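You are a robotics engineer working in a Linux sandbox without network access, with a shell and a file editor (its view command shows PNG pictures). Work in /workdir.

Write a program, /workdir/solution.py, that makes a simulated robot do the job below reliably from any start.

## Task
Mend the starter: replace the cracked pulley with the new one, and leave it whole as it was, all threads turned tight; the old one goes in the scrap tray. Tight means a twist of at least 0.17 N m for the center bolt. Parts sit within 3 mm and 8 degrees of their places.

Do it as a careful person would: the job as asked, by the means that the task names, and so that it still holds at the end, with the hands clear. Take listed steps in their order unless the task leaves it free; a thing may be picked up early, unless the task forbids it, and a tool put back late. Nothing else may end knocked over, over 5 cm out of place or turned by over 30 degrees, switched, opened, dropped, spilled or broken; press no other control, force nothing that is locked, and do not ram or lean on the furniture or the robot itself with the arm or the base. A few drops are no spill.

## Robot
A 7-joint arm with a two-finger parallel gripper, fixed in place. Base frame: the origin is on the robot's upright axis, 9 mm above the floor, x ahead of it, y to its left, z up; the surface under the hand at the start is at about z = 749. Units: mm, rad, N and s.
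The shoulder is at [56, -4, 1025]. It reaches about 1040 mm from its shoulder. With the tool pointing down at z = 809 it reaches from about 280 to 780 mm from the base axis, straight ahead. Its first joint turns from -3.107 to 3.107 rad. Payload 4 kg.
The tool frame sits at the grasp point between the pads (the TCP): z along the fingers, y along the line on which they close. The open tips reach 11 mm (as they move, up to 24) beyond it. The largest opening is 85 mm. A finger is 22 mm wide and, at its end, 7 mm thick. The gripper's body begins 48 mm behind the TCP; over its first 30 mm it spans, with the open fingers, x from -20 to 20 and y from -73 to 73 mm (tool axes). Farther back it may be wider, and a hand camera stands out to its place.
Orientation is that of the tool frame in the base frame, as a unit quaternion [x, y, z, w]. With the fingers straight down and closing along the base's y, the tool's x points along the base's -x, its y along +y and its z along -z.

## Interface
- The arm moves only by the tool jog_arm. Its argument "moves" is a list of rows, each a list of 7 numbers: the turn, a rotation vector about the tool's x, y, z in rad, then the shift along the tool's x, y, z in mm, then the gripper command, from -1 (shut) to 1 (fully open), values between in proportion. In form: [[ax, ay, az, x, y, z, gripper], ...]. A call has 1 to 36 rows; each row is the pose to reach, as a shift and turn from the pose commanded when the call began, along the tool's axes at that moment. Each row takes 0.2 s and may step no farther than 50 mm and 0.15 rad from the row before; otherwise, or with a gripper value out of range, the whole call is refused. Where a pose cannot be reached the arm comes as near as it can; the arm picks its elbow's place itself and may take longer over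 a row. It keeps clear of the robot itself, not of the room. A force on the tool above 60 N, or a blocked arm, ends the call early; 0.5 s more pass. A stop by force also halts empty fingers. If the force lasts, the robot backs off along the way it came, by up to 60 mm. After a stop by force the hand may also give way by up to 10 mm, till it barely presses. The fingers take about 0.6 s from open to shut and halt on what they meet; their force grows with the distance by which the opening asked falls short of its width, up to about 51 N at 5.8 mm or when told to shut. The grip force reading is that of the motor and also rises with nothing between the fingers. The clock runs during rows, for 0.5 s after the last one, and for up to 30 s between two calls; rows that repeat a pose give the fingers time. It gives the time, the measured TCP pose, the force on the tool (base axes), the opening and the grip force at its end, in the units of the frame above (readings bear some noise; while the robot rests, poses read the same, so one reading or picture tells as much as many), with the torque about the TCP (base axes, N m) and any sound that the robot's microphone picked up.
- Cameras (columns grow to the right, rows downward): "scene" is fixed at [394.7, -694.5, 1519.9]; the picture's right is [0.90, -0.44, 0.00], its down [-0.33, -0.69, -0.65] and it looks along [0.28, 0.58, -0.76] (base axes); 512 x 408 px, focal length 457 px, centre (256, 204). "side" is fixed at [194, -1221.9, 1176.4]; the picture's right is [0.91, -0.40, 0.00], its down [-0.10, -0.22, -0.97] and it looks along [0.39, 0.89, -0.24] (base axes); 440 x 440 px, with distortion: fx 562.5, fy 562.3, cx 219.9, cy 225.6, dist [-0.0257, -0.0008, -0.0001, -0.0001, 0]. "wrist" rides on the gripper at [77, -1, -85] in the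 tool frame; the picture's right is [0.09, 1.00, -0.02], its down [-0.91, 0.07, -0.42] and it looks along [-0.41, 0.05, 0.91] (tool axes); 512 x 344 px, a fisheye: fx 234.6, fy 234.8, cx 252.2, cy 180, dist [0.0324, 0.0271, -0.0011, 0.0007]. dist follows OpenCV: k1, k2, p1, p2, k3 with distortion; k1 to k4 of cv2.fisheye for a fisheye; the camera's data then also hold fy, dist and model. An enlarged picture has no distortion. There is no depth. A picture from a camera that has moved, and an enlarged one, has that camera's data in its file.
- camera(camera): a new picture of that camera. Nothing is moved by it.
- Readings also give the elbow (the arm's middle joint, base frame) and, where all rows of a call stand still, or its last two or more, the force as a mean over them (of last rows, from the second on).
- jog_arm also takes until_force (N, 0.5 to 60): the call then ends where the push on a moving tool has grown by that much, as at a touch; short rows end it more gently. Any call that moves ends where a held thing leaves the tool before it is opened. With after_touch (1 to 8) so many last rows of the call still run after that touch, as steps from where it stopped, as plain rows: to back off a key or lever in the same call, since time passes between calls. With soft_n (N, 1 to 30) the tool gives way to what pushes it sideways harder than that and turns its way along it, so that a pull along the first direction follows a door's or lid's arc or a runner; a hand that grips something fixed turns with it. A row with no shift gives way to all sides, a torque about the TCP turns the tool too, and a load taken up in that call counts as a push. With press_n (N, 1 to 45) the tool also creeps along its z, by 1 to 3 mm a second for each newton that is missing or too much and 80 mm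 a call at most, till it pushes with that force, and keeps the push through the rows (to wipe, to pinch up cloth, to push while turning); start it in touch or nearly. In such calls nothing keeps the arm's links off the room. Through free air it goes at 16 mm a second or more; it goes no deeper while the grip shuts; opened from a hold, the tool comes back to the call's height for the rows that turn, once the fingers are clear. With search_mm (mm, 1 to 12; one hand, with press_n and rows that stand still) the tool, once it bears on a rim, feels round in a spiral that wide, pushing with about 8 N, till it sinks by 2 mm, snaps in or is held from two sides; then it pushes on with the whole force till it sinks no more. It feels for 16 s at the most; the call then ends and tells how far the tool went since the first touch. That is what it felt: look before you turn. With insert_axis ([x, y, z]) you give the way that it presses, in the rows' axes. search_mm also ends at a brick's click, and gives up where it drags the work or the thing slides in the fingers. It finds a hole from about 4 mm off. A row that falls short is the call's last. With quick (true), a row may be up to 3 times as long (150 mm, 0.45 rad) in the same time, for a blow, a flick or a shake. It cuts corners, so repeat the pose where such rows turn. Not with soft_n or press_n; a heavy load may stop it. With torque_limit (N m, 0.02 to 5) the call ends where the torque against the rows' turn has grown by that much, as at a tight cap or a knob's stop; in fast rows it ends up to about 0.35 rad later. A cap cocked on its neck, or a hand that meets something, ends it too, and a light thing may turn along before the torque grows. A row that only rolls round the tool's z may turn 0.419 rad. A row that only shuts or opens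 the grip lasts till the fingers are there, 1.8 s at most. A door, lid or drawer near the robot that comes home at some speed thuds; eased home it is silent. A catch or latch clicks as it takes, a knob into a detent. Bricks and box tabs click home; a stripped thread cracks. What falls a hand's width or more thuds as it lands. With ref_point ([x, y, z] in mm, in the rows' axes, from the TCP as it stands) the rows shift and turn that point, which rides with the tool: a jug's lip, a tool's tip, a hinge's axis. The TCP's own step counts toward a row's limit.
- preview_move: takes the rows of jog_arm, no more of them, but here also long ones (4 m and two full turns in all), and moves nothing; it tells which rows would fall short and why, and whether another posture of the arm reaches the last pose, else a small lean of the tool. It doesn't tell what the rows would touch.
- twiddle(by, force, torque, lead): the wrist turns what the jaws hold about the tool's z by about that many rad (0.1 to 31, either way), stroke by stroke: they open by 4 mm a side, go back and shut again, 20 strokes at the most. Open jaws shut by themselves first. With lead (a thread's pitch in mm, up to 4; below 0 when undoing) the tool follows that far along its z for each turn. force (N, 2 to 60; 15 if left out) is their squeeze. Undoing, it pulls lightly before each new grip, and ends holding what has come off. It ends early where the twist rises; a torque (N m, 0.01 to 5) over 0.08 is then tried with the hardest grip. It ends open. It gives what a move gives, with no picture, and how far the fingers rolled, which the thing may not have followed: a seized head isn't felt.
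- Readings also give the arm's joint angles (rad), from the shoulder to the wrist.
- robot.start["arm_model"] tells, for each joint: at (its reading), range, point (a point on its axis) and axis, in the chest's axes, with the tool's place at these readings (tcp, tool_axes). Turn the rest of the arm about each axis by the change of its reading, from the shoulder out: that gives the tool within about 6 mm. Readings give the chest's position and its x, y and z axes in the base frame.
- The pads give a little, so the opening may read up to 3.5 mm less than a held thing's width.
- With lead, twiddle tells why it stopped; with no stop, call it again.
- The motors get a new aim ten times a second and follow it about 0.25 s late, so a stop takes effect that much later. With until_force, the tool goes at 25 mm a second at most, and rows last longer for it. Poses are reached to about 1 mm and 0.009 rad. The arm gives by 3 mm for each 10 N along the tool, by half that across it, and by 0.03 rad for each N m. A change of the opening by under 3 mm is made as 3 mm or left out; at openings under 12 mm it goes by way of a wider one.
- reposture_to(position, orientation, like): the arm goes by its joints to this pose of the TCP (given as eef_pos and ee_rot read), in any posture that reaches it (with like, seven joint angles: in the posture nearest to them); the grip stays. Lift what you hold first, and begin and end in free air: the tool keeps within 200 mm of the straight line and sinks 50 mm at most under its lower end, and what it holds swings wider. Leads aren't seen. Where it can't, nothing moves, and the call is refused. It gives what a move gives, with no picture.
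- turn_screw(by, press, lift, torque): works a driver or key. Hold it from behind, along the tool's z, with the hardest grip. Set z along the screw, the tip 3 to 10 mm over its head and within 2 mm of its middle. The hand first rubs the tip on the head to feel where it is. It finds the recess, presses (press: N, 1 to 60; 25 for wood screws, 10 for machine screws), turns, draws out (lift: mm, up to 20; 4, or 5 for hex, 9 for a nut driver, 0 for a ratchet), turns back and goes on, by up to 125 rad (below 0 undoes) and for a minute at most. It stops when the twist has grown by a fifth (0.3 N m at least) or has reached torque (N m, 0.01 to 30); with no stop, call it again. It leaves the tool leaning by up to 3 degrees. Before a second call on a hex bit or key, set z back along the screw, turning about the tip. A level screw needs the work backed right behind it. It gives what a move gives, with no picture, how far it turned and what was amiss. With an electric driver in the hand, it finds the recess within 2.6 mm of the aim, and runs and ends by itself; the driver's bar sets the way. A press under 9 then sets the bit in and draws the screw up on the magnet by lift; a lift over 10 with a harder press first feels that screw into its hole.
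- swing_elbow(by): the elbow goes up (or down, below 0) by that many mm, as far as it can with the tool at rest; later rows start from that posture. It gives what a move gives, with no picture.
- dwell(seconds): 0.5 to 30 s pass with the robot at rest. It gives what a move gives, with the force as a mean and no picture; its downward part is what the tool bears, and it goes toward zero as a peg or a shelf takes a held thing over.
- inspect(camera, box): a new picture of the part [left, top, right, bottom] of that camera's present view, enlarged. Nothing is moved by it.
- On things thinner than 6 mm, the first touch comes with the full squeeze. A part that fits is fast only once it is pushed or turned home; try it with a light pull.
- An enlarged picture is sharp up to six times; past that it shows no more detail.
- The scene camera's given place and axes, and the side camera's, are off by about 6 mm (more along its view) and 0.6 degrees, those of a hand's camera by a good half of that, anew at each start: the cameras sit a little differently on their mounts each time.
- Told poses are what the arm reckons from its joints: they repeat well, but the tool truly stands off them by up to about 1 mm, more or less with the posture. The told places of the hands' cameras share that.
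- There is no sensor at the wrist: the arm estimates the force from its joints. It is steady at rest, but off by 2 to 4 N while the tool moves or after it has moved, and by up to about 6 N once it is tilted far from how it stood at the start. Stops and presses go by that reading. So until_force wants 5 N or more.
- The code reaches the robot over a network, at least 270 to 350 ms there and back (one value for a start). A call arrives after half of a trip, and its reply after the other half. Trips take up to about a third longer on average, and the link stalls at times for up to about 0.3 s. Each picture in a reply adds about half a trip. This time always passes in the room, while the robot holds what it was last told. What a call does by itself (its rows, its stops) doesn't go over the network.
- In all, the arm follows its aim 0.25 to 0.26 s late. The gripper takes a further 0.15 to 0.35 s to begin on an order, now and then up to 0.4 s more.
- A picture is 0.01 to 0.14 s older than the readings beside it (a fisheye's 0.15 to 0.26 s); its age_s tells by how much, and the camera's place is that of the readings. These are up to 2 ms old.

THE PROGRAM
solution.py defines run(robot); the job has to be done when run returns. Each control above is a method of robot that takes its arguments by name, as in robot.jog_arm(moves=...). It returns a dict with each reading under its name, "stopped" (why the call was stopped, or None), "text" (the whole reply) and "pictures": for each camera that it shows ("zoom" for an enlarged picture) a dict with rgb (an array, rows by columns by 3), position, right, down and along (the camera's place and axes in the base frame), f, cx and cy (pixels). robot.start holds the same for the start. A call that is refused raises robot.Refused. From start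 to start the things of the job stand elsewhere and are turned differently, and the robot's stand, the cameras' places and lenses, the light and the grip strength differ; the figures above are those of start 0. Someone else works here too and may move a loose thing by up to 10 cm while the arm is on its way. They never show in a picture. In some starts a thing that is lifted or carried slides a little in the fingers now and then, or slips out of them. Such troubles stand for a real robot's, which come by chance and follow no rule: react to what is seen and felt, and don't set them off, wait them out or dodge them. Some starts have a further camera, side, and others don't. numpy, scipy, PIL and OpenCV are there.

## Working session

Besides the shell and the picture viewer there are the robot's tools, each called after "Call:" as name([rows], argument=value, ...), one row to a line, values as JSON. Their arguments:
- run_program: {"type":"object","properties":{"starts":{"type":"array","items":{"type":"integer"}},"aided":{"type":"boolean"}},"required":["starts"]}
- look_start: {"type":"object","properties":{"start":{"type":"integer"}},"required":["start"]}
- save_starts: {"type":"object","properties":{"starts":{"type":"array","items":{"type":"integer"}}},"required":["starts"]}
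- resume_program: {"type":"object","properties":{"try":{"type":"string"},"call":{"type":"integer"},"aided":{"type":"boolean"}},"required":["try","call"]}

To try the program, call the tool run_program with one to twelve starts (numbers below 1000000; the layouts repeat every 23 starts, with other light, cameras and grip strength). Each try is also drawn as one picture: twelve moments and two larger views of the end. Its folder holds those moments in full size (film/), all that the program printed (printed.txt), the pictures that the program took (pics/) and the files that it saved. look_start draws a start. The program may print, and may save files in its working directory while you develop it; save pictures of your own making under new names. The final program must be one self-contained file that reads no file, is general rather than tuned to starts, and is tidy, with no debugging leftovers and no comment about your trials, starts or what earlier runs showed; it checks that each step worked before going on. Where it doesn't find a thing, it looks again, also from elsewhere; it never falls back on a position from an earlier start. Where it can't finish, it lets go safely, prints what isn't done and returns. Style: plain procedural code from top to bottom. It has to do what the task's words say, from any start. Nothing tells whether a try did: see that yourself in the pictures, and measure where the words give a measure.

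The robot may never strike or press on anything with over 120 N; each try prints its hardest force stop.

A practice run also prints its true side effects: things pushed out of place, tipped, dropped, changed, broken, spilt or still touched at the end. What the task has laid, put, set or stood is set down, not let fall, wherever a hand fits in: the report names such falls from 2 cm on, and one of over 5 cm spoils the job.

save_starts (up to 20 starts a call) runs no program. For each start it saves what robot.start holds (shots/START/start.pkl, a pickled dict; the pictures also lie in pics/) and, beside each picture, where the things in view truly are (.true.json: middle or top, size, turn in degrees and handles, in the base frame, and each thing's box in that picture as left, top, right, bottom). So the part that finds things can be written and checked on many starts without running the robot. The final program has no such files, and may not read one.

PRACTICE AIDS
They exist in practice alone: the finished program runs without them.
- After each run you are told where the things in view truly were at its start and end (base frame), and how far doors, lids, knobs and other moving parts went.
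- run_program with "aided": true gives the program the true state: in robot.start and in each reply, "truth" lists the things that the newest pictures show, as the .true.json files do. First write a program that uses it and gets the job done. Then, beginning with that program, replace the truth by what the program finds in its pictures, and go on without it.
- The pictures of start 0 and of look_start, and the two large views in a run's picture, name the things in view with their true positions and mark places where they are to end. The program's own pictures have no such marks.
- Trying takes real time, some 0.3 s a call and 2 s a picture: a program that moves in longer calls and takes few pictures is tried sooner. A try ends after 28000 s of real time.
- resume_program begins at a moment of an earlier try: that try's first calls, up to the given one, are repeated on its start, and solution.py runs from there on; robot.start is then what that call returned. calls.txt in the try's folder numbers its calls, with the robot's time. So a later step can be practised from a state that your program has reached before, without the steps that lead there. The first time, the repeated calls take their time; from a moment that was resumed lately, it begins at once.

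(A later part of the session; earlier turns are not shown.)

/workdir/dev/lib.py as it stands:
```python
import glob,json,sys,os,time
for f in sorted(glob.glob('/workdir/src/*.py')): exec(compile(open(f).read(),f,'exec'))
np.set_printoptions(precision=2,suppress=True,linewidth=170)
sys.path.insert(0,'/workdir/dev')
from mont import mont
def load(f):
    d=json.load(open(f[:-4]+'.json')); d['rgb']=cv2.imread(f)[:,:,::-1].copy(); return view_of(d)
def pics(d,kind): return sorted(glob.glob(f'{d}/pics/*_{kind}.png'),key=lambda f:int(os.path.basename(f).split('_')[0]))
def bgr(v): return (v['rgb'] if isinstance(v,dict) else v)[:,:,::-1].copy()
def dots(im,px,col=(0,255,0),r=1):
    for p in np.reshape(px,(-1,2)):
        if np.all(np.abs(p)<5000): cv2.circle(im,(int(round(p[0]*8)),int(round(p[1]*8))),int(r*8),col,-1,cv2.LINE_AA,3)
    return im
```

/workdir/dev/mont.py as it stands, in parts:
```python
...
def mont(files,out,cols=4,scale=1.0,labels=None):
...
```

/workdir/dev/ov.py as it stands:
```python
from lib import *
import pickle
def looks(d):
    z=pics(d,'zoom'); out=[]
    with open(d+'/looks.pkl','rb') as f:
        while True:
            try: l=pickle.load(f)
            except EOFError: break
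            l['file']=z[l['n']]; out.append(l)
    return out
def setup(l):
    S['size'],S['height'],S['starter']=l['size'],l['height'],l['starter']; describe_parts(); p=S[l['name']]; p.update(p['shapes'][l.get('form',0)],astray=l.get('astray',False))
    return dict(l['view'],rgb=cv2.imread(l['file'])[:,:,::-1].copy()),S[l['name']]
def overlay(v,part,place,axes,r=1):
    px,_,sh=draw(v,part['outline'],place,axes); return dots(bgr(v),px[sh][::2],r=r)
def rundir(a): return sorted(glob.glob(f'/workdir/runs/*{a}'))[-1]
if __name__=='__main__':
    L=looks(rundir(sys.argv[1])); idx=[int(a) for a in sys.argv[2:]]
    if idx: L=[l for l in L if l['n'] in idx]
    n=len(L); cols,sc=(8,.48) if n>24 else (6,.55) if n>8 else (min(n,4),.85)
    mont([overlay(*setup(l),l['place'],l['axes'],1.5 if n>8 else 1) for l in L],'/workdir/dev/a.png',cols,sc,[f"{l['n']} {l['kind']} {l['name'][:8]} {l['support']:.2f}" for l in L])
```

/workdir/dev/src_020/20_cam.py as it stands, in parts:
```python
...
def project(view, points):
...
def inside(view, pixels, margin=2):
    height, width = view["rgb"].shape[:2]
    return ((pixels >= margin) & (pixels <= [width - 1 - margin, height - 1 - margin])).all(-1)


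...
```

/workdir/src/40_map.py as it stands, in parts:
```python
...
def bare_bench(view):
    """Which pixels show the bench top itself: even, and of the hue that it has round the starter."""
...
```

```bash
cd /workdir; grep -v "hardest press.*stops so far: 1'\]" runs/022_start122/log.txt | grep -E "leant|ROLLED|BLOCKED|STUCK|DROP|MOVED|ROOM|took|grip" | cut -c1-150 | sed -n 8,70p; cd dev; python3 - <<'EOF'
from ov import *
d=rundir('019_start126'); l=looks(d)[6]; setup(l)
ims=[]
for f in pics(d,'scene')[:1]+pics(d,'wrist'):
    v=load(f)
    if 'wrist' in f: v['hand']=1
    m=bare_bench(v); px=project(v,np.array([521,48,841.]))
    if not inside(v,px): continue
    im=bgr(v); im2=im.copy(); im2[m>0,2]=200
    ims.append(np.vstack([cv2.resize(cv2.getRectSubPix(i,(90,90),tuple(map(float,px))),None,fx=3,fy=3) for i in (im,im2)]))
mont(ims,'a.png',7,1)
EOF
```

```text
532.1 grip 8.266 [0.   3.97 5.57] -1.571 True 4.762 0.2 0.393
541.9 took first pawl 8.4 8.444 [ 0.14 -0.1   0.31]
574.6 grip 8.415 [8. 0. 4.] 0 False 4.0 0 3.927
588.5 took second pawl 42.6 42.716 [ 0.3  -0.26  0.1 ]
597.7 DROP 118 66
637.4 grip 1.782 [0.   3.97 5.57] -1.571 True 24.008 0 7.069
652.2 took second pawl 8.4 8.444 [ 0.34 -0.06  0.93]
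697.5   note ['the forearm leant on something, up to 70 N', 'hardest press of base, trunk or arm so far: 69 N', 'stops so far: 1', 'stopped in row 8: 
698.8 BLOCKED [ 4.51 -1.82 25.22]
738.9 grip 0.656 [0.   3.97 5.57] -1.571 True 115.368 0 5.498
750.7 took second pawl 8.4 8.444 [-0.1  -0.1   0.33]
787.3   note ['the forearm leant on something, up to 69 N', 'hardest press of base, trunk or arm so far: 69 N', 'stops so far: 2', 'stopped in row 8: 
788.5 BLOCKED [ 5.29 -2.82 20.92]
827.9 grip 0.653 [0.   3.97 5.57] -1.571 True 106.03 0 7.069
837.3 took second pawl 8.4 8.444 [-0.08  0.38  0.43]
877.1 took second pawl 42.9 42.716 [ 0.09 -0.1   0.22]
891.0 ROLLED 42.9 None
939.8 took second pawl 43.3 42.716 [-0.12 -0.11  0.02]
953.6 ROLLED 43.3 None
988.8 grip 1.808 [0.   3.97 5.57] 1.571 True 116.819 0 0.785
999.2 took second pawl 8.4 8.444 [0.05 0.07 0.03]
1033.6 grip 0.056 [ 0.   0.  20.2] 1.963 True 6.59 0 0.0
1045.6 took old pulley 28.9 28.808 [-0.11 -0.44 -0.27]
1091.7 grip 0.564 [ 0.   0.  20.2] 4.712 True 64.214 0 3.858
1101.3 took new pulley 28.9 28.808 [ 0.14  0.23 -0.69]
1142.2 grip 0.045 [0.   3.97 5.57] 1.571 True 55.145 0 0.713
1154.5 took first pawl 8.4 8.444 [ 0.32  0.15 -0.27]
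1164.0 DROP 103 60
1201.5 grip 0.206 [0.  0.  2.5] 1.571 True 8.437 0 6.283
1212.3 took first pawl 12.2 11.242 [-0.27 -0.39  0.6 ]
1257.6 took first pawl 42.2 42.716 [ 0.05 -0.53  0.02]
1271.2 ROLLED 42.2 None
1304.2 grip 9.431 [ 8. -0.  4.] 3.142 False 103.394 0 0.713
1319.0 took first pawl 42.6 42.716 [ 0.22 -0.32 -0.28]
1346.8 grip 1.538 [0.   3.97 5.57] 1.571 True 54.542 0 0.713
1368.5 took first pawl 8.4 8.444 [ 0.24 -0.19  0.23]
1404.8 grip 9.565 [ 8. -0.  4.] 3.142 False 41.924 0 -2.428
1416.1 took second pawl 42.2 42.716 [ 0.11 -0.1   0.32]
1440.0 grip 9.563 [ 8. -0.  4.] 3.142 False 49.524 0 -2.428
1449.2 took second pawl 42.2 42.716 [ 0.19 -0.13 -0.08]
1477.7 grip 1.854 [0.   3.97 5.57] -1.571 True 46.032 0 -2.428
1489.7 took second pawl 8.4 8.444 [ 0.   -0.22  0.03]
1611.0 grip 8.518 [ 8. -0.  4.] 3.142 False 1.915 0 4.32
1628.9 took second pawl 41.0 42.716 [ 0.47 -0.02  0.58]
1668.0 took second pawl 42.2 42.716 [-0.31  0.07  0.72]
1681.7 ROLLED 42.2 None
1727.3 took second pawl 42.9 42.716 [-0.23 -0.14  0.12]
1741.0 ROLLED 42.9 None
1786.3 took second pawl 43.3 42.716 [-0.16 -0.3   0.42]
1800.0 ROLLED 43.3 None
1835.4 grip 1.013 [0.   3.97 5.57] -1.571 True 63.61 0 -2.428
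1846.9 took second pawl 9.1 8.444 [-0.4  -0.48  0.41]
1904.3 grip 0.055 [0.  0.  2.5] 3.142 True 46.576 0 -0.0
1914.2 took spring 21.3 21.358 [0.29 0.23 0.49]
1924.2 DROP 37 78
1946.9 grip 12.627 [-2.3   5.54  2.5 ] 1.963 False 0.939 0 -0.0
1961.5 took spring 21.7 21.358 [ 0.07 -0.07  0.2 ]
1984.9 grip 0.039 [0.  0.  2.5] 2.749 True 25.057 0 -0.0
1995.7 took spring 21.7 21.358 [0.2  0.32 0.09]
2027.4 grip 0.029 [0.   0.   3.93] 3.142 True 55.76 0 -0.0
2038.5 took retainer 35.7 35.365 [0.41 0.19 0.47]
2141.5 ROOM 0
2224.2 ROOM 0
```

View /workdir/dev/a.png

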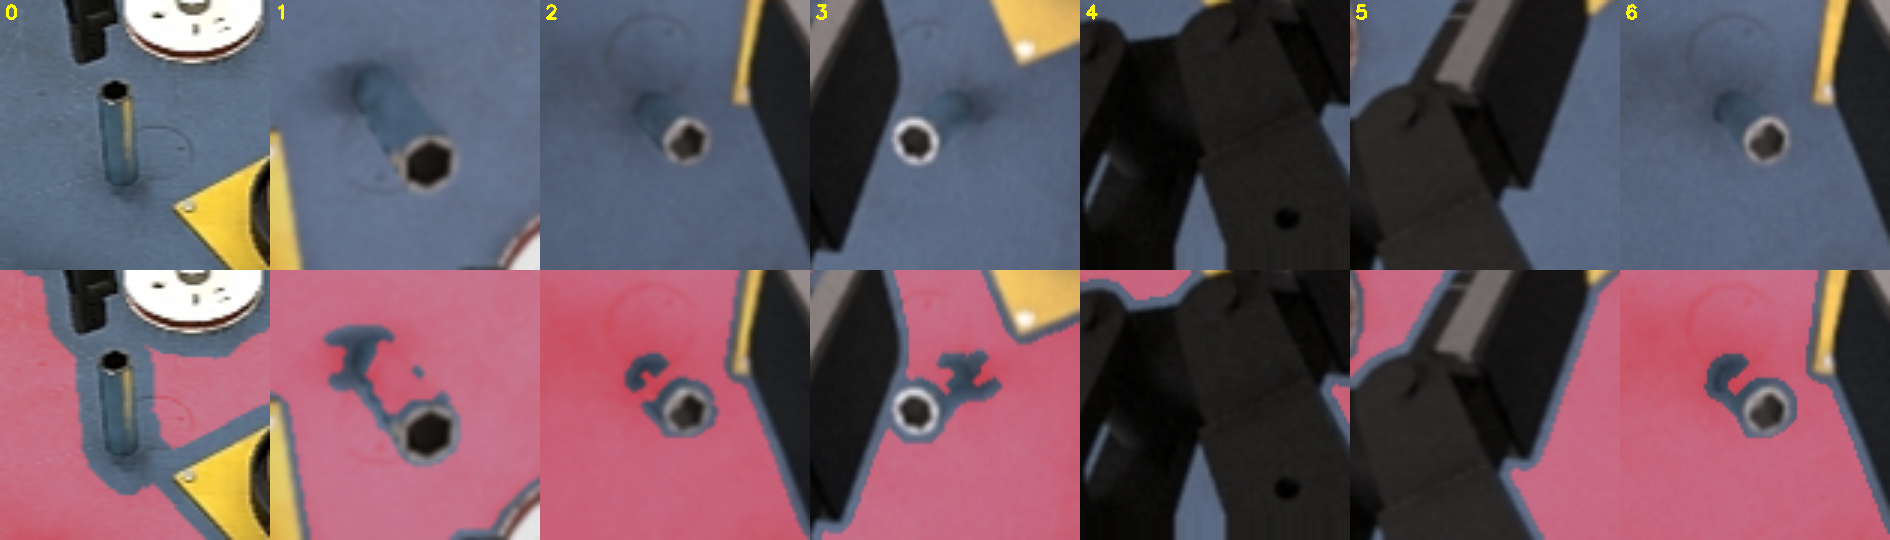

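```bash
cd /workdir; ls; ls src dev; wc -l src/*.py; cat dev/final.sh; cat dev/build.sh
```

```text
dev
pics
runs
shots
solution.py
src
start0
dev:
a.png
aided.py
b.png
base.py
build.sh
c.png
collect.py
drops.py
e1.py
ed.py
final.sh
held.py
inject.py
kin.py
last.py
lib.py
logs.py
mont.py
ov.py
src_015
src_017
src_020
sum.py
t1.py
t10.py
t11.py
t12.py
t13.py
t14.py
t15.py
t16.py
t17.py
t18.py
t2.py
t3.py
t4.py
t5.py
t6.py
t7.py
t8.py
t9.py

src:
10_head.py
20_cam.py
30_fit.py
40_map.py
50_parts.py
60_motion.py
70_look.py
80_steps.py
90_run.py
   61 src/10_head.py
   43 src/20_cam.py
  257 src/30_fit.py
  107 src/40_map.py
  102 src/50_parts.py
  149 src/60_motion.py
  122 src/70_look.py
  423 src/80_steps.py
   95 src/90_run.py
 1359 total
#!/bin/bash
cd /workdir && cat src/*.py | grep -vE '^\s*(log|log_fit|log_view|log_reply|log_map|log_room)\(' > solution.py && python3 -c "import ast;ast.parse(open('solution.py').read())" && wc -l solution.py && awk 'length>120{print FILENAME": "FNR": "length}' solution.py; grep -nE '\blog(_[a-z]+)?\(' solution.py | grep -v 'np.log'
#!/bin/bash
cd /workdir && cat src/*.py dev/logs.py > solution.py && python3 -c "import ast;ast.parse(open('solution.py').read())" && wc -l solution.py
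```

```bash
cd /workdir; cat src/10_head.py src/2*.py src/3*.py
```

```text
"""Replace the cracked pulley of a recoil starter. Units: mm, rad, N, s."""
import cv2
import numpy as np
from scipy import fft, ndimage
from scipy.optimize import least_squares
from scipy.spatial.transform import Rotation

UP = np.array([0.0, 0.0, 1.0])
SHOULDER = np.array([60.0, 0.0, 1025.0])
SHORTEST_ARM, LONGEST_ARM = 290.0, 726.0  # from the shoulder to the wrist
HAND = 310.0  # from the wrist to the TCP
ANY_YAW = np.arange(16) * np.pi / 8
LEANS = (0, 0.06, -0.06, 0.12, -0.12, 0.2, -0.2, 0.3, 0.4, 0.5, 0.6)
LEAN_BACK, LEAN_FORWARD, LEAN_FAR_FORWARD = 1.0, -0.3, -0.8  # for rolling a part over

# Levels of the usual starter above the bench. The one at hand is measured and they are scaled to it.
PULLEY_SEAT, RETAINER_SEAT, SPRING_SEAT, POST_TOP, RETAINER_TOP, BOLT_TOP = 25.0, 54.3, 55.0, 66.0, 68.6, 78.2
PULLEY_FACE = 15.6  # above its own underside
THREAD_PITCH = 1.25
TIGHT_TWIST = 0.3  # N m
PARTS = ("retainer", "spring", "first pawl", "second pawl", "old pulley", "new pulley", "tray")

S = {}


def wrap(angle, period=2 * np.pi):
    return (angle + period / 2) % period - period / 2


def turn(vector):
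    return Rotation.from_rotvec(vector).as_matrix()


def turn_of(matrix):
    return Rotation.from_matrix(matrix).as_rotvec()


def heading(matrix):
    return np.arctan2(matrix[1, 0], matrix[0, 0])


def bearing(point):
    return np.arctan2(point[1] - SHOULDER[1], point[0] - SHOULDER[0])


def span(a, b):
    return np.hypot(a[0] - b[0], a[1] - b[1])


def at(point, z):
    return np.array([point[0], point[1], z], float)


def toward(angle):
    return np.array([np.cos(angle), np.sin(angle), 0.0])


def downward(yaw, lean=0.0):
    """Tool axes with the fingers down and the hand camera toward yaw."""
    return turn(UP * yaw) @ turn([0, -lean, 0]) @ np.diag([1.0, -1.0, -1.0])


# ---------------------------------------------------------------- cameras

def view_of(picture):
    """A picture with its camera's data in the form that the rest works with."""
    axes = np.array([picture["right"], picture["down"], picture["along"]], float).T
    return {"rgb": np.asarray(picture["rgb"], np.uint8), "eye": np.array(picture["position"], float),
            "axes": turn(turn_of(axes)), "f": np.array([picture["f"], picture.get("fy", picture["f"])]),
            "c": np.array([picture["cx"], picture["cy"]]) - 0.5,
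            "dist": picture.get("dist"), "model": picture.get("model")}


def project(view, points):
    local = (np.asarray(points, float) - view["eye"]) @ view["axes"]
    flat, depth = local[..., :2], local[..., 2:]
    if view["model"] == "fisheye":
        radius = np.linalg.norm(flat, axis=-1, keepdims=True) + 1e-9
        angle = np.arctan2(radius, depth)
        flat = flat / radius * angle * np.polyval([*view["dist"][::-1], 1], angle ** 2)
    else:
        flat = flat / np.maximum(depth, 1e-3)
        if view["model"]:
            square = np.minimum((flat ** 2).sum(-1, keepdims=True), 1)
            flat = flat * (1 + view["dist"][0] * square + view["dist"][1] * square ** 2)
    return view["c"] + view["f"] * flat


def sample(image, pixels, border=cv2.BORDER_CONSTANT):
    return cv2.remap(image, pixels.astype(np.float32), None, cv2.INTER_LINEAR, borderMode=border)


def inside(view, pixels, margin=2):
    height, width = view["rgb"].shape[:2]
    return ((pixels >= margin) & (pixels <= [width - 1 - margin, height - 1 - margin])).all(-1)


def level_grid(centre, half, step):
    """Points of a level square round centre, indexed [along y, along x]."""
    count = int(round(half / step))
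    offsets = np.arange(-count, count + 1) * float(step)
    x, y = np.meshgrid(offsets, offsets)
    return np.dstack([x, y, 0 * x]) + centre


# ---------------------------------------------------------------- fitting outlines to pictures
# An outline has one row per point: x, y, z, the level outward normal, and when it shows
# (0 always, 1 on a wall that faces the camera, -1 on one that faces away).

def arc(radius, z, centre=(0, 0), shows=0, hole=False, start=0.0, end=2 * np.pi):
    count = int(np.clip(radius * (end - start) / 0.8, 12, 160))
    angle = start + (np.arange(count) + 0.5) * (end - start) / count
    normal = np.c_[np.cos(angle), np.sin(angle)]
    return np.c_[centre + radius * normal, np.full(count, z), -normal if hole else normal,
                 np.full(count, shows)]


def edge(first, last, z, shows=0):
    """A straight edge with the material on its left."""
    along = np.subtract(last, first, dtype=float)
    count = int(np.clip(np.hypot(*along) / 0.8, 10, 60))
    share = np.linspace(0.1, 0.9, count)[:, None]
    normal = np.array([along[1], -along[0]]) / np.hypot(*along)
    return np.c_[first + share * along, np.full(count, z), np.tile(normal, (count, 1)),
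                 np.full(count, shows)]


def tip_length(opening):
    """How far the finger tips reach beyond the TCP."""
    return np.sqrt(57.2 ** 2 - (opening / 2 - 4.9) ** 2) - 32.8


def behind_hand(view, points):
    if "hand" not in view:
        return np.zeros(points.shape[:-1], bool)
    place, axes, opening = view["hand"]
    eye, local = (view["eye"] - place) @ axes, (points - place) @ axes
    hidden = np.zeros(points.shape[:-1], bool)
    for x in (20.0, 11.5, 5.0, 0.0, -5.0, -11.5):
        share = np.clip((eye[0] - x) / np.maximum(eye[0] - local[..., 0], 1e-3), 0, 1)
        passing = eye + share[..., None] * (local - eye)
        above = tip_length(opening) - passing[..., 2]
        aside = np.abs(passing[..., 1]) - opening / 2
        pad = (np.abs(passing[..., 0]) < 12) & (above > -1) & (aside > -0.4)
        links = (np.abs(passing[..., 0]) < 20.5) & (above > 38) & ((aside > -1) | (above > 50))
        hidden |= (pad | links) & (aside < 9 + 0.6 * above)
    if view.get("load"):
        share = (tip_length(opening) + 10 - eye[2]) / np.maximum(local[..., 2:] - eye[2], 1e-3)
        hidden |= np.linalg.norm((eye + share * (local - eye))[..., :2], axis=-1) < view["load"] + 6
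    return hidden


def draw(view, outline, place, axes):
    """Pixels of an outline, their normals in pixels per mm, and which of them show."""
    points = outline[:, :3] @ axes.T + place
    normals = outline[:, 3:5] @ axes[:, :2].T
    pixels = project(view, points)
    along = project(view, points + 0.1 * np.cross(axes[:, 2], normals)) - pixels
    across = np.c_[along[:, 1], -along[:, 0]] / (np.linalg.norm(along, axis=1, keepdims=True) + 1e-9)
    scale = view["f"][0] / np.maximum((points - view["eye"]) @ view["axes"][:, 2], 20)
    facing = ((view["eye"] - points) * normals).sum(1)
    shown = (facing * outline[:, 5] >= 0) & inside(view, pixels, 3) & ~behind_hand(view, points)
    return pixels, across * scale[:, None], shown


def nearest_edges(view, pixels, normals, reach):
    """For each pixel the offset (mm) along its normal to the likeliest edge, and its contrast."""
    if "smooth" not in view:
        view["smooth"] = cv2.GaussianBlur(view["rgb"].astype(np.float32), (0, 0), 1.0)
    pixel = 1 / np.median(np.linalg.norm(normals, axis=1))
    reach = max(reach, 2 * pixel)
    step = max(0.6 * pixel, 0.06)
    offsets = np.arange(-int(reach / step) - 3, int(reach / step) + 4) * step
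    lines = pixels[:, None] + offsets[:, None] * normals[:, None]
    sideways = np.c_[normals[:, 1], -normals[:, 0]][:, None] * 2.5 * step
    profile = np.mean([sample(view["smooth"], lines + k * sideways, cv2.BORDER_REPLICATE)
                       for k in (-1, 0, 1)], axis=0)
    change = profile[:, 2:] - profile[:, :-2]
    grey = change.mean(2, keepdims=True)
    slope = np.sqrt(grey[..., 0] ** 2 + 2 * ((change - grey) ** 2).sum(2))
    before, peak, after = slope[:, :-2], slope[:, 1:-1], slope[:, 2:]
    contrast = peak / (profile[:, 2:-2].mean(2) + 25)
    merit = contrast / (contrast + 0.08) * np.exp(-0.5 * (offsets[2:-2] / reach) ** 2)
    best = np.arange(len(pixels)), np.argmax(merit * (peak >= before) * (peak >= after), axis=1)
    bend = np.minimum(before[best] - 2 * peak[best] + after[best], -1e-6)
    fine = np.clip(0.5 * (before[best] - after[best]) / bend, -0.5, 0.5)
    return offsets[2:-2][best[1]] + fine * step, contrast[best]


def snap(views, drawing, spread, reaches):
    """The values, near zero within spread, that lay drawing(view, values) on the pictures' edges.

    Also gives the share of the outline's visible points that then lie on an edge, in the worst picture.
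    """
    spread = np.array(spread, float)
    values, support = np.zeros(len(spread)), 0.0
    for reach in reaches:
        matches, shown_counts = [], []
        for view in views:
            pixels, normals, shown = drawing(view, values)
            offset, contrast = nearest_edges(view, pixels, normals, reach)
            used = shown & (contrast > 0.02)
            shown_counts.append(max(shown.sum(), 1))
            matches.append((view, used, (pixels + offset[:, None] * normals)[used],
                            (normals / (normals ** 2).sum(1, keepdims=True))[used]))
        source = np.repeat(np.arange(len(views)), [match[1].sum() for match in matches])
        if len(source) < 12:
            return values, 0.0

        def gaps(scaled):
            return np.concatenate([((drawing(view, scaled * spread)[0][used] - found) * per_pixel).sum(1)
                                   for view, used, found, per_pixel in matches])

        scaled, slack = values / spread, reach / 5
        gap = gaps(scaled)
        slopes = np.array([(gaps(scaled + 1e-3 * unit) - gap) / 1e-3 for unit in np.eye(len(spread))]).T
        change = np.zeros(len(spread))
        for _ in range(8):
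            weighted = slopes.T / (slack ** 2 + (gap + slopes @ change) ** 2) / 10
            change = np.linalg.solve(weighted @ slopes + np.eye(len(spread)), -weighted @ gap - scaled)
        values = (scaled + change) * spread
        support = min(np.bincount(source, np.abs(gap + slopes @ change) < 0.45 * reach, len(views)) / shown_counts)
    return values, support


def corrected(view, error):
    """A view of the hand camera, shifted and turned in the tool's axes by error."""
    axes = view["hand"][1]
    return dict(view, eye=view["eye"] + axes @ error[:3], axes=turn(axes @ error[3:]) @ view["axes"])


def edge_directions(view, grid):
    """The edges on a level grid as complex numbers: twice their normal's angle, and up to 1 long."""
    pixels = project(view, grid)
    stride = np.median(np.linalg.norm(np.diff(pixels, axis=0), axis=2))
    image = cv2.GaussianBlur(view["rgb"].astype(np.float32), (0, 0), max(0.8, 0.4 * stride))
    image = cv2.GaussianBlur(np.log(sample(image, pixels, cv2.BORDER_REPLICATE) + 25), (0, 0), 0.9)
    image += 1.5 * (image - image.mean(2, keepdims=True))
    field = ((np.gradient(image, axis=1) + 1j * np.gradient(image, axis=0)) ** 2).mean(2)
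    field = field / (np.abs(field) + 0.025 ** 2) * (inside(view, pixels) & ~behind_hand(view, grid))
    return ndimage.gaussian_filter(field, 0.7).astype(np.complex64)


def candidates(view, part, centre, half, depth, count, tilts=(np.eye(3),)):
    """The part's likeliest scores, places, tilts and yaws, within half of centre and depth of its height."""
    face = part["face"]
    step = max((half + part["radius"]) / 170, part["radius"] / 60, 0.25)
    middle = centre + tilts[0][:, 2] * face[0, 2]
    grid, ray = level_grid(middle, half + 1.2 * part["radius"] + 2, step), view["eye"] - middle
    fineness = 1.5 * step / part["radius"]
    levels = round(depth / ray[2] / fineness)
    scales = 1 + fineness * np.arange(-levels, levels + 1)
    yaws = heading(part["axes"]) + np.arange(0, part["period"] + 1e-6, 1.5 * fineness) - part["period"] / 2
    turns = [(tilt, yaw) for tilt in tilts for yaw in yaws]
    size = cv2.getOptimalDFTSize(len(grid))
    spectrum = fft.fft2(edge_directions(view, grid), (size, size))
    best, best_turn = np.zeros((2, len(scales), *grid.shape[:2]))
    for number, (tilt, yaw) in enumerate(turns):
        axes = tilt @ turn(UP * yaw)
        points = (face[:, :3] - UP * face[0, 2]) @ axes.T
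        pairs = np.array([points, points + 0.1 * np.cross(axes[:, 2], face[:, 3:5] @ axes[:, :2].T)])
        for level, scale in enumerate(scales):
            rays = pairs - ray / scale
            cells, next_cells = (ray - rays * ray[2] / rays[..., 2:]) @ [1, 1j, 0] / step
            pattern = np.zeros((size, size), np.complex64)
            np.add.at(pattern, (np.rint(cells.imag).astype(int), np.rint(cells.real).astype(int)),
                      -np.exp(2j * np.angle(next_cells - cells)))
            score = fft.ifft2(spectrum * fft.fft2(pattern).conj()).real[:len(grid), :len(grid)] / len(face)
            best_turn[level][score > best[level]] = number
            best[level] = np.maximum(best[level], score)
    best[:, np.linalg.norm(grid - middle, axis=2) > half] = 0
    found = []
    while len(found) < count and best.max() > 0.1:
        level, row, column = cell = np.unravel_index(np.argmax(best), best.shape)
        tilt, yaw = turns[int(best_turn[cell])]
        place = view["eye"] + (grid[row, column] - view["eye"]) / scales[level] - tilt[:, 2] * face[0, 2]
        found.append((best[cell], place, tilt, yaw))
        near = np.linalg.norm(grid - grid[row, column], axis=2) < 0.2 * part["radius"] + 0.05 * half
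        best[max(level - 2, 0):level + 3, near] = 0
    return found


def leaning_candidates(view, part, centre, half, depth):
    """The same for a disc that leans on something: its rim is sought first, then its hub and yaw."""
    rim, found = dict(part, face=arc(part["radius"], part["face"][0, 2]), period=0), []
    for quarter in range(4):
        tilts = [turn(toward((quarter + k / (2 * ring + 1)) * np.pi / 2) * np.arccos(1 - 0.055 * ring))
                 for ring in range(7) for k in range(2 * ring + 1)]
        for _, place, tilt, _ in candidates(view, rim, centre, half, depth, 2, tilts):
            found += candidates(view, dict(part, face=part["outline"]), place, 3, 0, 1, [tilt])
    return found


def fit_pose(views, part, place, axes, spread, frame=np.eye(3)):
    """The part's pose that suits the pictures, and its support.

    It may differ from the given one by about spread: three shifts and three turns in the axes of frame.
    """
    lever = axes @ part.get("grip", UP * part["face"][0, 2])

    def posed(values):
        change = turn(frame @ values[3:])
        return place + lever - change @ lever + frame @ values[:3], change @ axes

    first = max(min(spread[0], part["radius"] / 10), 1.2)
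    last = max(part.get("blur", 0.7), 2 * np.linalg.norm(place - views[0]["eye"]) / views[0]["f"][0])
    values, support = snap(views, lambda view, values: draw(view, part["outline"], *posed(values)),
                           spread, np.maximum([first, first, 0.6 * first, 0.3 * first, 0], last))
    return *posed(values), support


def has_colour(view, part, place, axes):
    if part["colour"] not in view:
        add_colours(view)
    points = part["patches"] @ axes.T + place
    pixels = project(view, points)
    shown = inside(view, pixels) & ~behind_hand(view, points)
    return shown.any() and sample(view[part["colour"]], pixels[None])[0][shown].mean() > 0.5


def coil_sightings(view, part, centre, half):
    """Where the picture shows three bright coils side by side, as on a spring that has fallen over."""
    grid = level_grid(centre + UP * part["face"][0, 2], half + 10, 0.5)
    pixels = project(view, grid)
    light = np.log(cv2.GaussianBlur(view["rgb"].astype(np.float32), (0, 0), 0.5) + 25).mean(2)
    light = cv2.GaussianBlur(sample(light, pixels, cv2.BORDER_REPLICATE), (0, 0), 0.9)
    cells, ribs = np.indices(light.shape).T, 0.0
    for yaw in ANY_YAW[:8]:
        for pitch in part["pitch"] * np.array([0.74, 0.87, 1.0]):
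            lines = [sample(light, cells + k * pitch * toward(yaw)[:2], cv2.BORDER_REPLICATE) for k in range(-3, 4)]
            ribs = np.maximum(ribs, np.min([(lines[k + 1] - lines[k]) * (-1) ** k for k in range(6)], axis=0))
    field = ndimage.gaussian_filter(ribs / (ribs + 0.04) * ndimage.gaussian_filter(edge_directions(view, grid), 4), 7)
    cell = np.unravel_index(np.argmax(np.abs(field)), field.shape)
    if abs(field[cell]) < (0.012 if half < 40 else 0.004):
        return []
    ray = (grid[cell] - view["eye"]) / (grid[cell] - view["eye"])[2]
    on_pulley, on_bench = (at(grid[cell] + ray * (z - centre[2]), z)
                           for z in (above_bench(PULLEY_SEAT + PULLEY_FACE), above_bench(0)))
    place = on_pulley if span(on_pulley, S["starter"]) < 76 * S["size"] else on_bench
    return [(150 * abs(field[cell]), place, turn(UP * np.angle(field[cell]) / 2))]


def sightings(view, part, centre, half, depth):
    """The poses (merit, place, axes) in which the picture shows the part, other than where its twin lies."""
    if part["pitch"]:
        return coil_sightings(view, part, centre, half)
    twins = [S[name]["place"] for name in PARTS if "place" in S[name] and name != part["name"]
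             and name.split()[-1] == part["name"].split()[-1]]
    slant = 0.1 if part["astray"] else 1e-4
    spread = [5, 5, depth / 2 + (1 if part["radius"] > 30 else 0.01), slant, slant, 0.1]
    guesses, found = candidates(view, part, centre, half, depth, 3 if half < 40 else 10), []
    if part["astray"] and "hub" in part:
        part = dict(part, outline=np.vstack([part["outline"], part["hub"]]))
        guesses += leaning_candidates(view, part, centre, half, depth)
    for score, place, tilt, yaw in guesses:
        axes = tilt @ turn(UP * yaw)
        if has_colour(view, part, place, axes) and all(span(place, twin) > 8 for twin in twins):
            place, axes, support = fit_pose([view], part, place, axes, spread)
            if support > 0.5 and support + score > 1.25:
                found.append((support + 2 * score, place, axes))
    return found
```

```bash
cd /workdir; cat src/4*.py src/5*.py src/6*.py
```

```text
# ---------------------------------------------------------------- the bench by its colours

def ramp(value, low, high):
    return np.clip((value - low) / (high - low), 0, 1).astype(np.float32)


def add_colours(view):
    """Gives the view, for each colour that matters, a picture of how much each pixel has of it."""
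    hue, purity, light = cv2.split(cv2.cvtColor(view["rgb"].astype(np.float32) / 255, cv2.COLOR_RGB2HSV))
    hue, usual = wrap(hue, 360), np.percentile(light, 60)
    view["yellow"] = ramp(abs(hue - 48), 24, 16) * ramp(purity, 0.3, 0.5) * ramp(light / usual, 0.4, 0.7)
    view["brass"] = np.maximum(ramp(abs(hue - 48), 26, 18) * ramp(purity, 0.4, 0.55), ramp(light, 0.75, 0.9))
    view["orange"] = ramp(abs(hue - 20), 22, 16) * ramp(purity, 0.45, 0.6)
    view["red"] = ramp(abs(hue + 2), 28, 22) * ramp(purity, 0.4, 0.55) * ramp(light / usual, 0.25, 0.45)
    view["white"] = ramp(purity, 0.42, 0.3) * ramp(light, min(usual, 0.4), min(1.4 * usual, 0.65))
    view["dark"] = ramp(light / usual, 0.8, 0.45)
    view["dull"] = ramp(purity, 0.8, 0.6)
    view["not yellow"] = 1 - view["yellow"]
    return view


def ring_score(views, rings, grid, sizes):
    """How well the rings (colour, radius, height) round each point of grid show their colours."""
    step, scores = grid[0, 1, 0] - grid[0, 0, 0], np.ones((len(sizes), *grid.shape[:2]))
    for colour, radius, height in rings:
        coloured, seen = 0.0, 0.3
        for view in views:
            pixels = project(view, grid + UP * height)
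            shown = inside(view, pixels).astype(np.float32)
            coloured, seen = coloured + sample(view[colour], pixels) * shown, seen + shown
        for score, size in zip(scores, sizes):
            kernel = np.linalg.norm(level_grid(np.zeros(3), radius * size + step, step), axis=2)
            kernel = ramp(abs(kernel - radius * size), step, 0)
            score *= cv2.filter2D(coloured, -1, kernel) / cv2.filter2D(seen, -1, kernel)
    return scores.max(0) * (np.linalg.norm(grid[..., :2] - SHOULDER[:2], axis=2) < 860)


def best_places(score, grid, count):
    score, found = score.copy(), []
    for _ in range(count):
        cell = np.unravel_index(np.argmax(score), score.shape)
        found.append((score[cell], grid[cell]))
        score[np.linalg.norm(grid - grid[cell], axis=2) < 90] = 0
    return found


def spot_starter(views):
    """A score, the point of the bench under the starter and its size: brass in black on yellow."""
    rings = [("brass", 33, 55), ("dark", 66, 30), ("yellow", 90, 3), ("not yellow", 145, 0)]
    found = []
    for z in range(520, 940, 15):
        grid = level_grid(at(SHOULDER, z), 850, 10)[:, 80:]
        found += best_places(ring_score(views, rings, grid, (0.92, 1.04)), grid, 1)
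    rough, found = max(found, key=lambda entry: entry[0])[1], []
    for rise in range(-20, 21, 4):
        grid = level_grid(rough + UP * rise, 200, 4)
        for size in (0.86, 0.91, 0.96, 1.01, 1.06, 1.11):
            found.append((*best_places(ring_score(views, rings, grid, [size]), grid, 1)[0], size))
    return max(found, key=lambda entry: entry[0])


def bare_bench(view):
    """Which pixels show the bench top itself: even, and of the hue that it has round the starter."""
    levels = np.log(cv2.GaussianBlur(view["rgb"].astype(np.float32), (0, 0), 1.0) + 8)
    light = levels.mean(2)
    tint = np.dstack([levels[..., 2] - levels[..., 0], 2 * (levels[..., 1] - light), light])
    pixels = project(view, level_grid(S["starter"], 300, 15))
    samples = sample(tint, pixels)[inside(view, pixels)]
    if len(samples) < 200:
        return np.zeros_like(light)
    alike = np.abs(samples[:, None] - samples[::5]) @ [1, 1, 0.2] < 0.12
    unlike = tint - np.median(samples[alike[:, np.argmax(alike.sum(0))]], axis=0)
    uneven = cv2.morphologyEx(light, cv2.MORPH_GRADIENT, np.ones((3, 3)))
    bare = ((np.hypot(unlike[..., 0], unlike[..., 1]) < 0.17) & (unlike[..., 2] > -0.7)
            & (unlike[..., 2] < 0.45) & (uneven < 0.11))
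    labels, _ = ndimage.label(ndimage.binary_opening(bare, iterations=2))
    bare = (labels > 0) & (np.bincount(labels.ravel())[labels] > 500)
    return ndimage.binary_erosion(bare, iterations=1 if "hand" in view else 6).astype(np.float32)


def map_bench():
    """Notes how far each point of the bench is from anything at all, and from anything tall.

    A thing can be no higher than the lowest ray that passes over its foot and meets bare bench.
    """
    grid = level_grid(S["starter"], 700, 5)
    heights, standing = np.zeros(grid.shape[:2]), np.ones(grid.shape[:2], bool)
    masks = [bare_bench(view) for view in S["survey"]]
    for height in range(5, 300, 10):
        for view, mask in zip(S["survey"], masks):
            standing &= sample(mask, project(view, grid + UP * height)) < 0.5
        heights[standing] = height + 5
    tall = heights > 60 + 12 * np.minimum(ndimage.distance_transform_edt(heights), 3)
    flat_things = [(S["new pulley"]["place"], 83), (S["tray"]["place"], 99), (S["starter"], 138)]
    for place, radius in flat_things:
        tall &= heights > 4.5 * (radius * S["size"] + 35 - np.linalg.norm(grid[..., :2] - place[:2], axis=2))
    S["grid"], S["to anything"] = grid, 5 * ndimage.distance_transform_edt(heights == 0)
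    S["to tall"] = 5 * (ndimage.distance_transform_edt(~tall) - ndimage.distance_transform_edt(tall))
    log_map(heights, tall)


def room_at(points):
    """How far these points are, along the bench, from anything tall."""
    cells = (np.reshape(points, (-1, 3)) - S["grid"][0, 0])[:, 1::-1].T / 5
    return ndimage.map_coordinates(S["to tall"], cells, order=1, mode="nearest")


# ---------------------------------------------------------------- the parts
# A part's origin is the middle of its underside. Its face is the level piece of its outline that a search
# looks for, period the turn after which it looks the same (0 if it is round), and its bumps are further
# points on which a finger could land.

def shape(face, more, patches, period, upright=True, pitch=0, bumps=(), **rest):
    face = np.vstack(face)
    return dict(face=face, outline=np.vstack([face, *more]), bumps=np.vstack([face, *bumps])[:, :3],
                radius=np.hypot(face[:, 0], face[:, 1]).max(), patches=patches[:, :3],
                period=period, upright=upright, pitch=pitch, **rest)


def grips(points, width, play, yaws, shifts=(0,), plain=True):
    """Ways to hold a part: the finger tips near one of points, round this width, the hand at one of yaws.

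    They open wider by play beforehand. Grips that aren't plain only serve to get the part out of a tight spot.
    """
    return [dict(grip=point + shift * toward(yaw), width=width, play=play, grip_yaw=yaw, plain=plain)
            for point in points for yaw in yaws for shift in shifts]


def describe(name, colour, *shapes):
    """Notes a part with a shape for each way that it may lie, the upright one first."""
    part = S.setdefault(name, {"name": name, "axes": np.eye(3), "astray": False})
    part.update(shapes[0], colour=colour, shapes=shapes)


def rectangle(half_x, half_y, z, shows=0):
    corners = np.array([(1, -1), (1, 1), (-1, 1), (-1, -1)]) * [half_x, half_y]
    return [edge(corners[k - 1], corners[k], z, shows) for k in range(4)]


def pawl_shapes(s, h):
    """A pawl upright, on its back and on its side."""
    corners = np.array([(4.25, -10.5), (4.25, 17.3), (-4.25, 21.6), (-4.25, -10.5)]) * s
    top, foot = (np.vstack([arc(6.15 * s, z, (0, -15 * s), shows, start=2.4, end=7.0)]
                           + [edge(corners[k], corners[k + 1], z, shows) for k in range(3)])
                 for z, shows in ((10.5 * h, -1), (0, 1)))
    eye, mirror = arc(3.2 * s, 10.5 * h, (0, -15 * s), hole=True), [-1, 1, 1, -1, 1, 1]
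    patches = edge((0, -10 * s), (0, 18 * s), 9.5 * h)
    sides = [rectangle(5.25 * h, 21.4 * s, z * s, shows) for z, shows in ((9, -1), (1, 1), (6, 0))]
    middle, near_point, point, by_eye = np.array([(0, y * s, 5.2 * h) for y in (4, 16, 23, -21)])
    across, low = [-np.pi / 2, np.pi / 2], [toward(np.pi / 2) * y * s + UP * 2.5 for y in (0, 14, -14, 22, -22)]
    ends = grips([UP * 4], 43 * s, 8, [0, np.pi], (0, 8, -8), plain=False)
    flat = (grips([middle], 8.5 * s, 6, across) + grips([near_point, point], 8.5 * s, 5, across, plain=False)
            + grips([by_eye], 12.3 * s, 5, across, plain=False) + ends)
    on_side = grips(low[:1], 10.5 * h, 7, across) + grips(low, 10.5 * h, 5, across, plain=False) + ends
    return (shape([top, eye], [foot], patches, 2 * np.pi, grips=flat, length=43 * s),
            shape([top * mirror, eye], [foot * mirror], patches, 2 * np.pi, False, grips=flat),
            shape(sides[0][1::2] + sides[2][::2], sides[1][1::2], patches, np.pi, False, grips=on_side))


def spring_shapes(s, h):
    """The spring upright and on its side."""
    top, foot = ([arc(10.35 * s, z * h, shows=shows), arc(8.3 * s, z * h, shows=shows, hole=True)]
                 for z, shows in ((8.8, -1), (2.2, 1)))
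    patches, low = arc(9.4 * s, 10 * h), [UP * 2.5]
    upright = grips(low, 21.5 * s, 12, ANY_YAW) + grips(low, 21.5 * s, 6, ANY_YAW, (0, 6, -6), plain=False)
    on_side = (grips(low, 21.5 * s, 18, [0, np.pi]) + grips(low, 21.5 * s, 8, [0, np.pi], (0, 9, -9), plain=False)
               + grips(low, 11 * h, 12, [-np.pi / 2, np.pi / 2], (0, 7, -7, 14, -14), plain=False))
    return (shape(top, foot, patches, 0, blur=1.0, grips=upright, length=21.5 * s),
            shape(rectangle(5.5 * h, 10.75 * s, 18 * s), [], patches, np.pi, False, pitch=2.8 * h, grips=on_side))


def describe_parts():
    """The shapes of the parts, for a starter s times as wide and h times as high as the usual one."""
    s, h = S["size"], S["height"]
    hub = arc(17.6 * s, 14.3 * h)
    describe("retainer", "brass", shape(
        [arc(42.5 * s, 1.5 * h, shows=-1), arc(42.5 * s, 0.3 * h, shows=1)], [], arc(38 * s, 1.8 * h), 0,
        hub=hub, bumps=[hub], grips=grips([UP * (1.8 * h + 2)], 35.6 * s, 14, ANY_YAW)))
    face, hub = PULLEY_FACE * h, arc(14.3 * s, 29.6 * h)
    pins = [arc(2.6 * s, face + 10 * h, (35 * side, -12.65 * side)) for side in (s, -s)]
    pulley = shape([arc(58 * s, face)] + [arc(5.6 * s, face, (0, y * s), hole=True) for y in (-32, 32)],
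                   [arc(8.1 * s, 29.6 * h, hole=True)], arc(51 * s, face), np.pi,
                   hub=hub, bumps=[hub, *pins], grips=grips([UP * (face + 3.5)], 29 * s, 11, ANY_YAW))
    describe("old pulley", "dull", pulley)
    describe("new pulley", "white", pulley)
    describe("spring", "dull", *spring_shapes(s, h))
    describe("first pawl", "orange", *pawl_shapes(s, h))
    describe("second pawl", "orange", *pawl_shapes(s, h))
    wall, post = arc(74 * s, 12.5 * h), arc(7.6 * s, (POST_TOP - PULLEY_SEAT) * h)
    describe("housing", "dull", shape([arc(42 * s, 0)], [], arc(26 * s, 0), 0, bumps=[wall, post]))
    describe("tray", "red", shape(rectangle(77.2 * s, 77.2 * s, 21 * h), [], arc(72 * s, 15 * h), np.pi / 2))


def pawl_seat(pulley, yaw):
    """Place and axes of a pawl on that of the pulley's two pins where it has about this yaw."""
    axes = pulley["axes"] @ turn(UP * np.pi * round((yaw - heading(pulley["axes"])) / np.pi))
    return pulley["place"] + axes @ [35 * S["size"], 2.35 * S["size"], PULLEY_FACE * S["height"]], axes


def rim_rise(part):
    """How far the rim of a leaning part stands above its middle, and hangs below it."""
    return part["radius"] * np.hypot(*part["axes"][:2, 2])


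def above_bench(height):
    """The z of a level of the starter, given as on the usual one."""
    return S["starter"][2] + height * S["height"]


# ---------------------------------------------------------------- moving the hand

def note(reply):
    """Keeps a reply's readings. Until something better is known, the hand's aim is where it stands."""
    S["reply"] = reply
    S["tool"] = np.array(reply["eef_pos"], float), Rotation.from_quat(reply["ee_rot"]).as_matrix()
    S["place"], S["axes"] = S["tool"]
    S["roll offset"] = wrap(reply["joint angles"][6] - heading(S["axes"]) + bearing(S["place"]))
    log_reply(reply)


def follow(poses, **options):
    """Leads the tool through these poses, one to a row. Tells whether it got to the last."""
    log_room(poses)
    for first in range(0, len(poses), 20):
        rows = [[*turn_of(S["axes"].T @ axes), *(place - S["place"]) @ S["axes"], S["opening"] / 42.5 - 1]
                for place, axes in poses[first:first + 20]]
        note(S["robot"].jog_arm(moves=np.array(rows).tolist(), **options))
        place, axes = poses[first + len(rows) - 1]
        if S["reply"]["stopped"] or np.linalg.norm(S["place"] - place) > 4 or "press_n" in options:
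            return False
        S["place"] = place + 0.25 * (S["place"] - place)
        S["axes"] = axes @ turn(0.25 * turn_of(axes.T @ S["axes"]))
    return True


def slide(shift, step, **options):
    count = int(np.ceil(np.linalg.norm(shift) / step + 1e-6))
    return follow([(S["place"] + shift * (k + 1) / count, S["axes"]) for k in range(count)], **options)


def set_fingers(opening):
    S["opening"] = float(np.clip(opening, 0, 85))
    follow([(S["place"], S["axes"])])


def press_down(force, rows, **options):
    follow([(S["place"], S["axes"])] * rows, press_n=force, insert_axis=(-UP @ S["axes"]).tolist(), **options)


def overreach(place, axes):
    """By how much the wrist would be too far from the shoulder, or too near."""
    distance = np.linalg.norm(place - HAND * axes[:, 2] - SHOULDER)
    return max(distance - LONGEST_ARM, SHORTEST_ARM - distance, 0.0)


def roll_of(place, axes):
    """About the angle of the arm's last joint in this pose."""
    return wrap(heading(axes) - bearing(place) + S["roll offset"])


def clearance(place, axes):
    """The least room between anything tall and the fingers, the camera or the wrist in this pose."""
    return min(room_at([place, place + axes @ [60, 0, -100], place - 200 * axes[:, 2]]) - [75, 68, 50])


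def awkwardness(place, axes):
    """Next to nothing for a pose within reach that has room round it."""
    roll = abs(roll_of(place, axes))
    return (5 * overreach(place, axes) + (max(45 - clearance(place, axes), 0) / 12) ** 2
            + 0.1 * roll ** 2 + 2000 * max(roll - 2.75, 0) ** 2)


def way_to(place, axes, count, floor=None, bulge=0.0, twist=0.0):
    """Poses from the hand's aim to this one, bowed sideways by bulge and no lower than floor(place)."""
    first_yaw = bearing(S["place"]) + roll_of(S["place"], S["axes"]) - S["roll offset"]
    last_yaw = bearing(place) + roll_of(place, axes) - S["roll offset"]
    upright = turn(-UP * first_yaw) @ S["axes"]
    leaning = turn_of(upright.T @ turn(-UP * last_yaw) @ axes)
    line = place - S["place"]
    sideways = np.cross(UP, line) / max(np.hypot(*line[:2]), 1)
    poses = []
    for share in np.arange(1, count + 1) / count:
        share -= 0.5 * np.sin(2 * np.pi * share) / (2 * np.pi)
        point = S["place"] + line * share + sideways * bulge * np.sin(np.pi * share)
        yaw = first_yaw + (last_yaw - first_yaw) * share + twist * np.sin(np.pi * share)
        poses.append((at(point, max(point[2], floor(point))) if floor else point,
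                      turn(UP * yaw) @ upright @ turn(leaning * share)))
    return poses


def move(place, axes, pace=40, **way):
    for count in (2, 3, 4, 6, 8, 11, 15, 19, 25, 32, 39, 49, 59, 79, 119):
        poses = way_to(place, axes, count, **way)
        pairs = zip([(S["place"], S["axes"])] + poses, poses)
        if all(np.linalg.norm(b[0] - a[0]) < pace and np.linalg.norm(turn_of(a[1].T @ b[1])) < 0.135
               for a, b in pairs):
            break
    return follow(poses + poses[-1:])


def detour(place, axes):
    """The bulge and twist of the way to this pose that keeps best clear of tall things."""
    def cost(way):
        poses = way_to(place, axes, 12, **way)
        return np.mean([awkwardness(*pose) for pose in poses]) + abs(way["bulge"]) / 80 + abs(way["twist"])

    straight = {"bulge": 0, "twist": 0}
    if cost(straight) < 1:
        return straight
    return min(({"bulge": bulge, "twist": twist} for bulge in range(-240, 241, 30)
                for twist in (0, -0.7, 0.7, -1.4, 1.4)), key=cost)


def travel(place, axes):
    """Takes the hand to a pose, over the top of the starter and round tall things. Tells whether it got there."""
    def floor(point):
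        return above_bench(BOLT_TOP) + 48 + S["load"] / 2 - 45 * ramp(span(point, S["starter"]), 110, 200)

    if span(place, S["place"]) > 15 or abs(wrap(heading(axes) - heading(S["axes"]))) > 0.1:
        if S["place"][2] < floor(S["place"]) - 3:
            move(at(S["place"], floor(S["place"])), S["axes"])
        over = at(place, max(place[2], floor(place)))
        if not move(over, axes, floor=floor, **detour(over, axes)) and span(over, S["place"]) > 15:
            return False
    return (np.linalg.norm(place - S["place"]) < 0.5 and np.allclose(axes, S["axes"], atol=0.005)
            or move(place, axes, pace=20))


def easiest(point, offset, yaws):
    """The best pose that has point at offset in the tool's frame, with the hand at one of yaws."""
    options = []
    for lean in LEANS:
        for yaw in yaws:
            axes = downward(yaw, lean)
            place = point - downward(yaw) @ offset
            change = abs(roll_of(place, axes) - roll_of(S["place"], S["axes"]))
            options.append((awkwardness(place, axes) + 10 * abs(lean) + 0.5 * change, place, axes))
    return min(options, key=lambda option: option[0])[1:]


def feel_height(point, margin, yaws):
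    """The z at which the shut fingers meet what lies within margin of point's height."""
    S["opening"] = 0.0
    axes = easiest(point, [0, 0, tip_length(0) + margin], yaws)[1]
    if not travel(point + UP * margin - axes[:, 2] * tip_length(0), axes):
        raise RuntimeError("the arm was held up on its way")
    if slide(-UP * (2 * margin + 6), 2, until_force=5):
        raise RuntimeError("nothing was felt where a surface should be")
    for _ in range(4):
        before = S["tool"][0][2]
        press_down(7, 5)
        if before - S["tool"][0][2] < 0.8:
            break
    place, axes = S["tool"]
    slide(UP * 10, 5)
    return place[2] + axes[2, 2] * tip_length(0) - abs(axes[2, 0]) * 8
```

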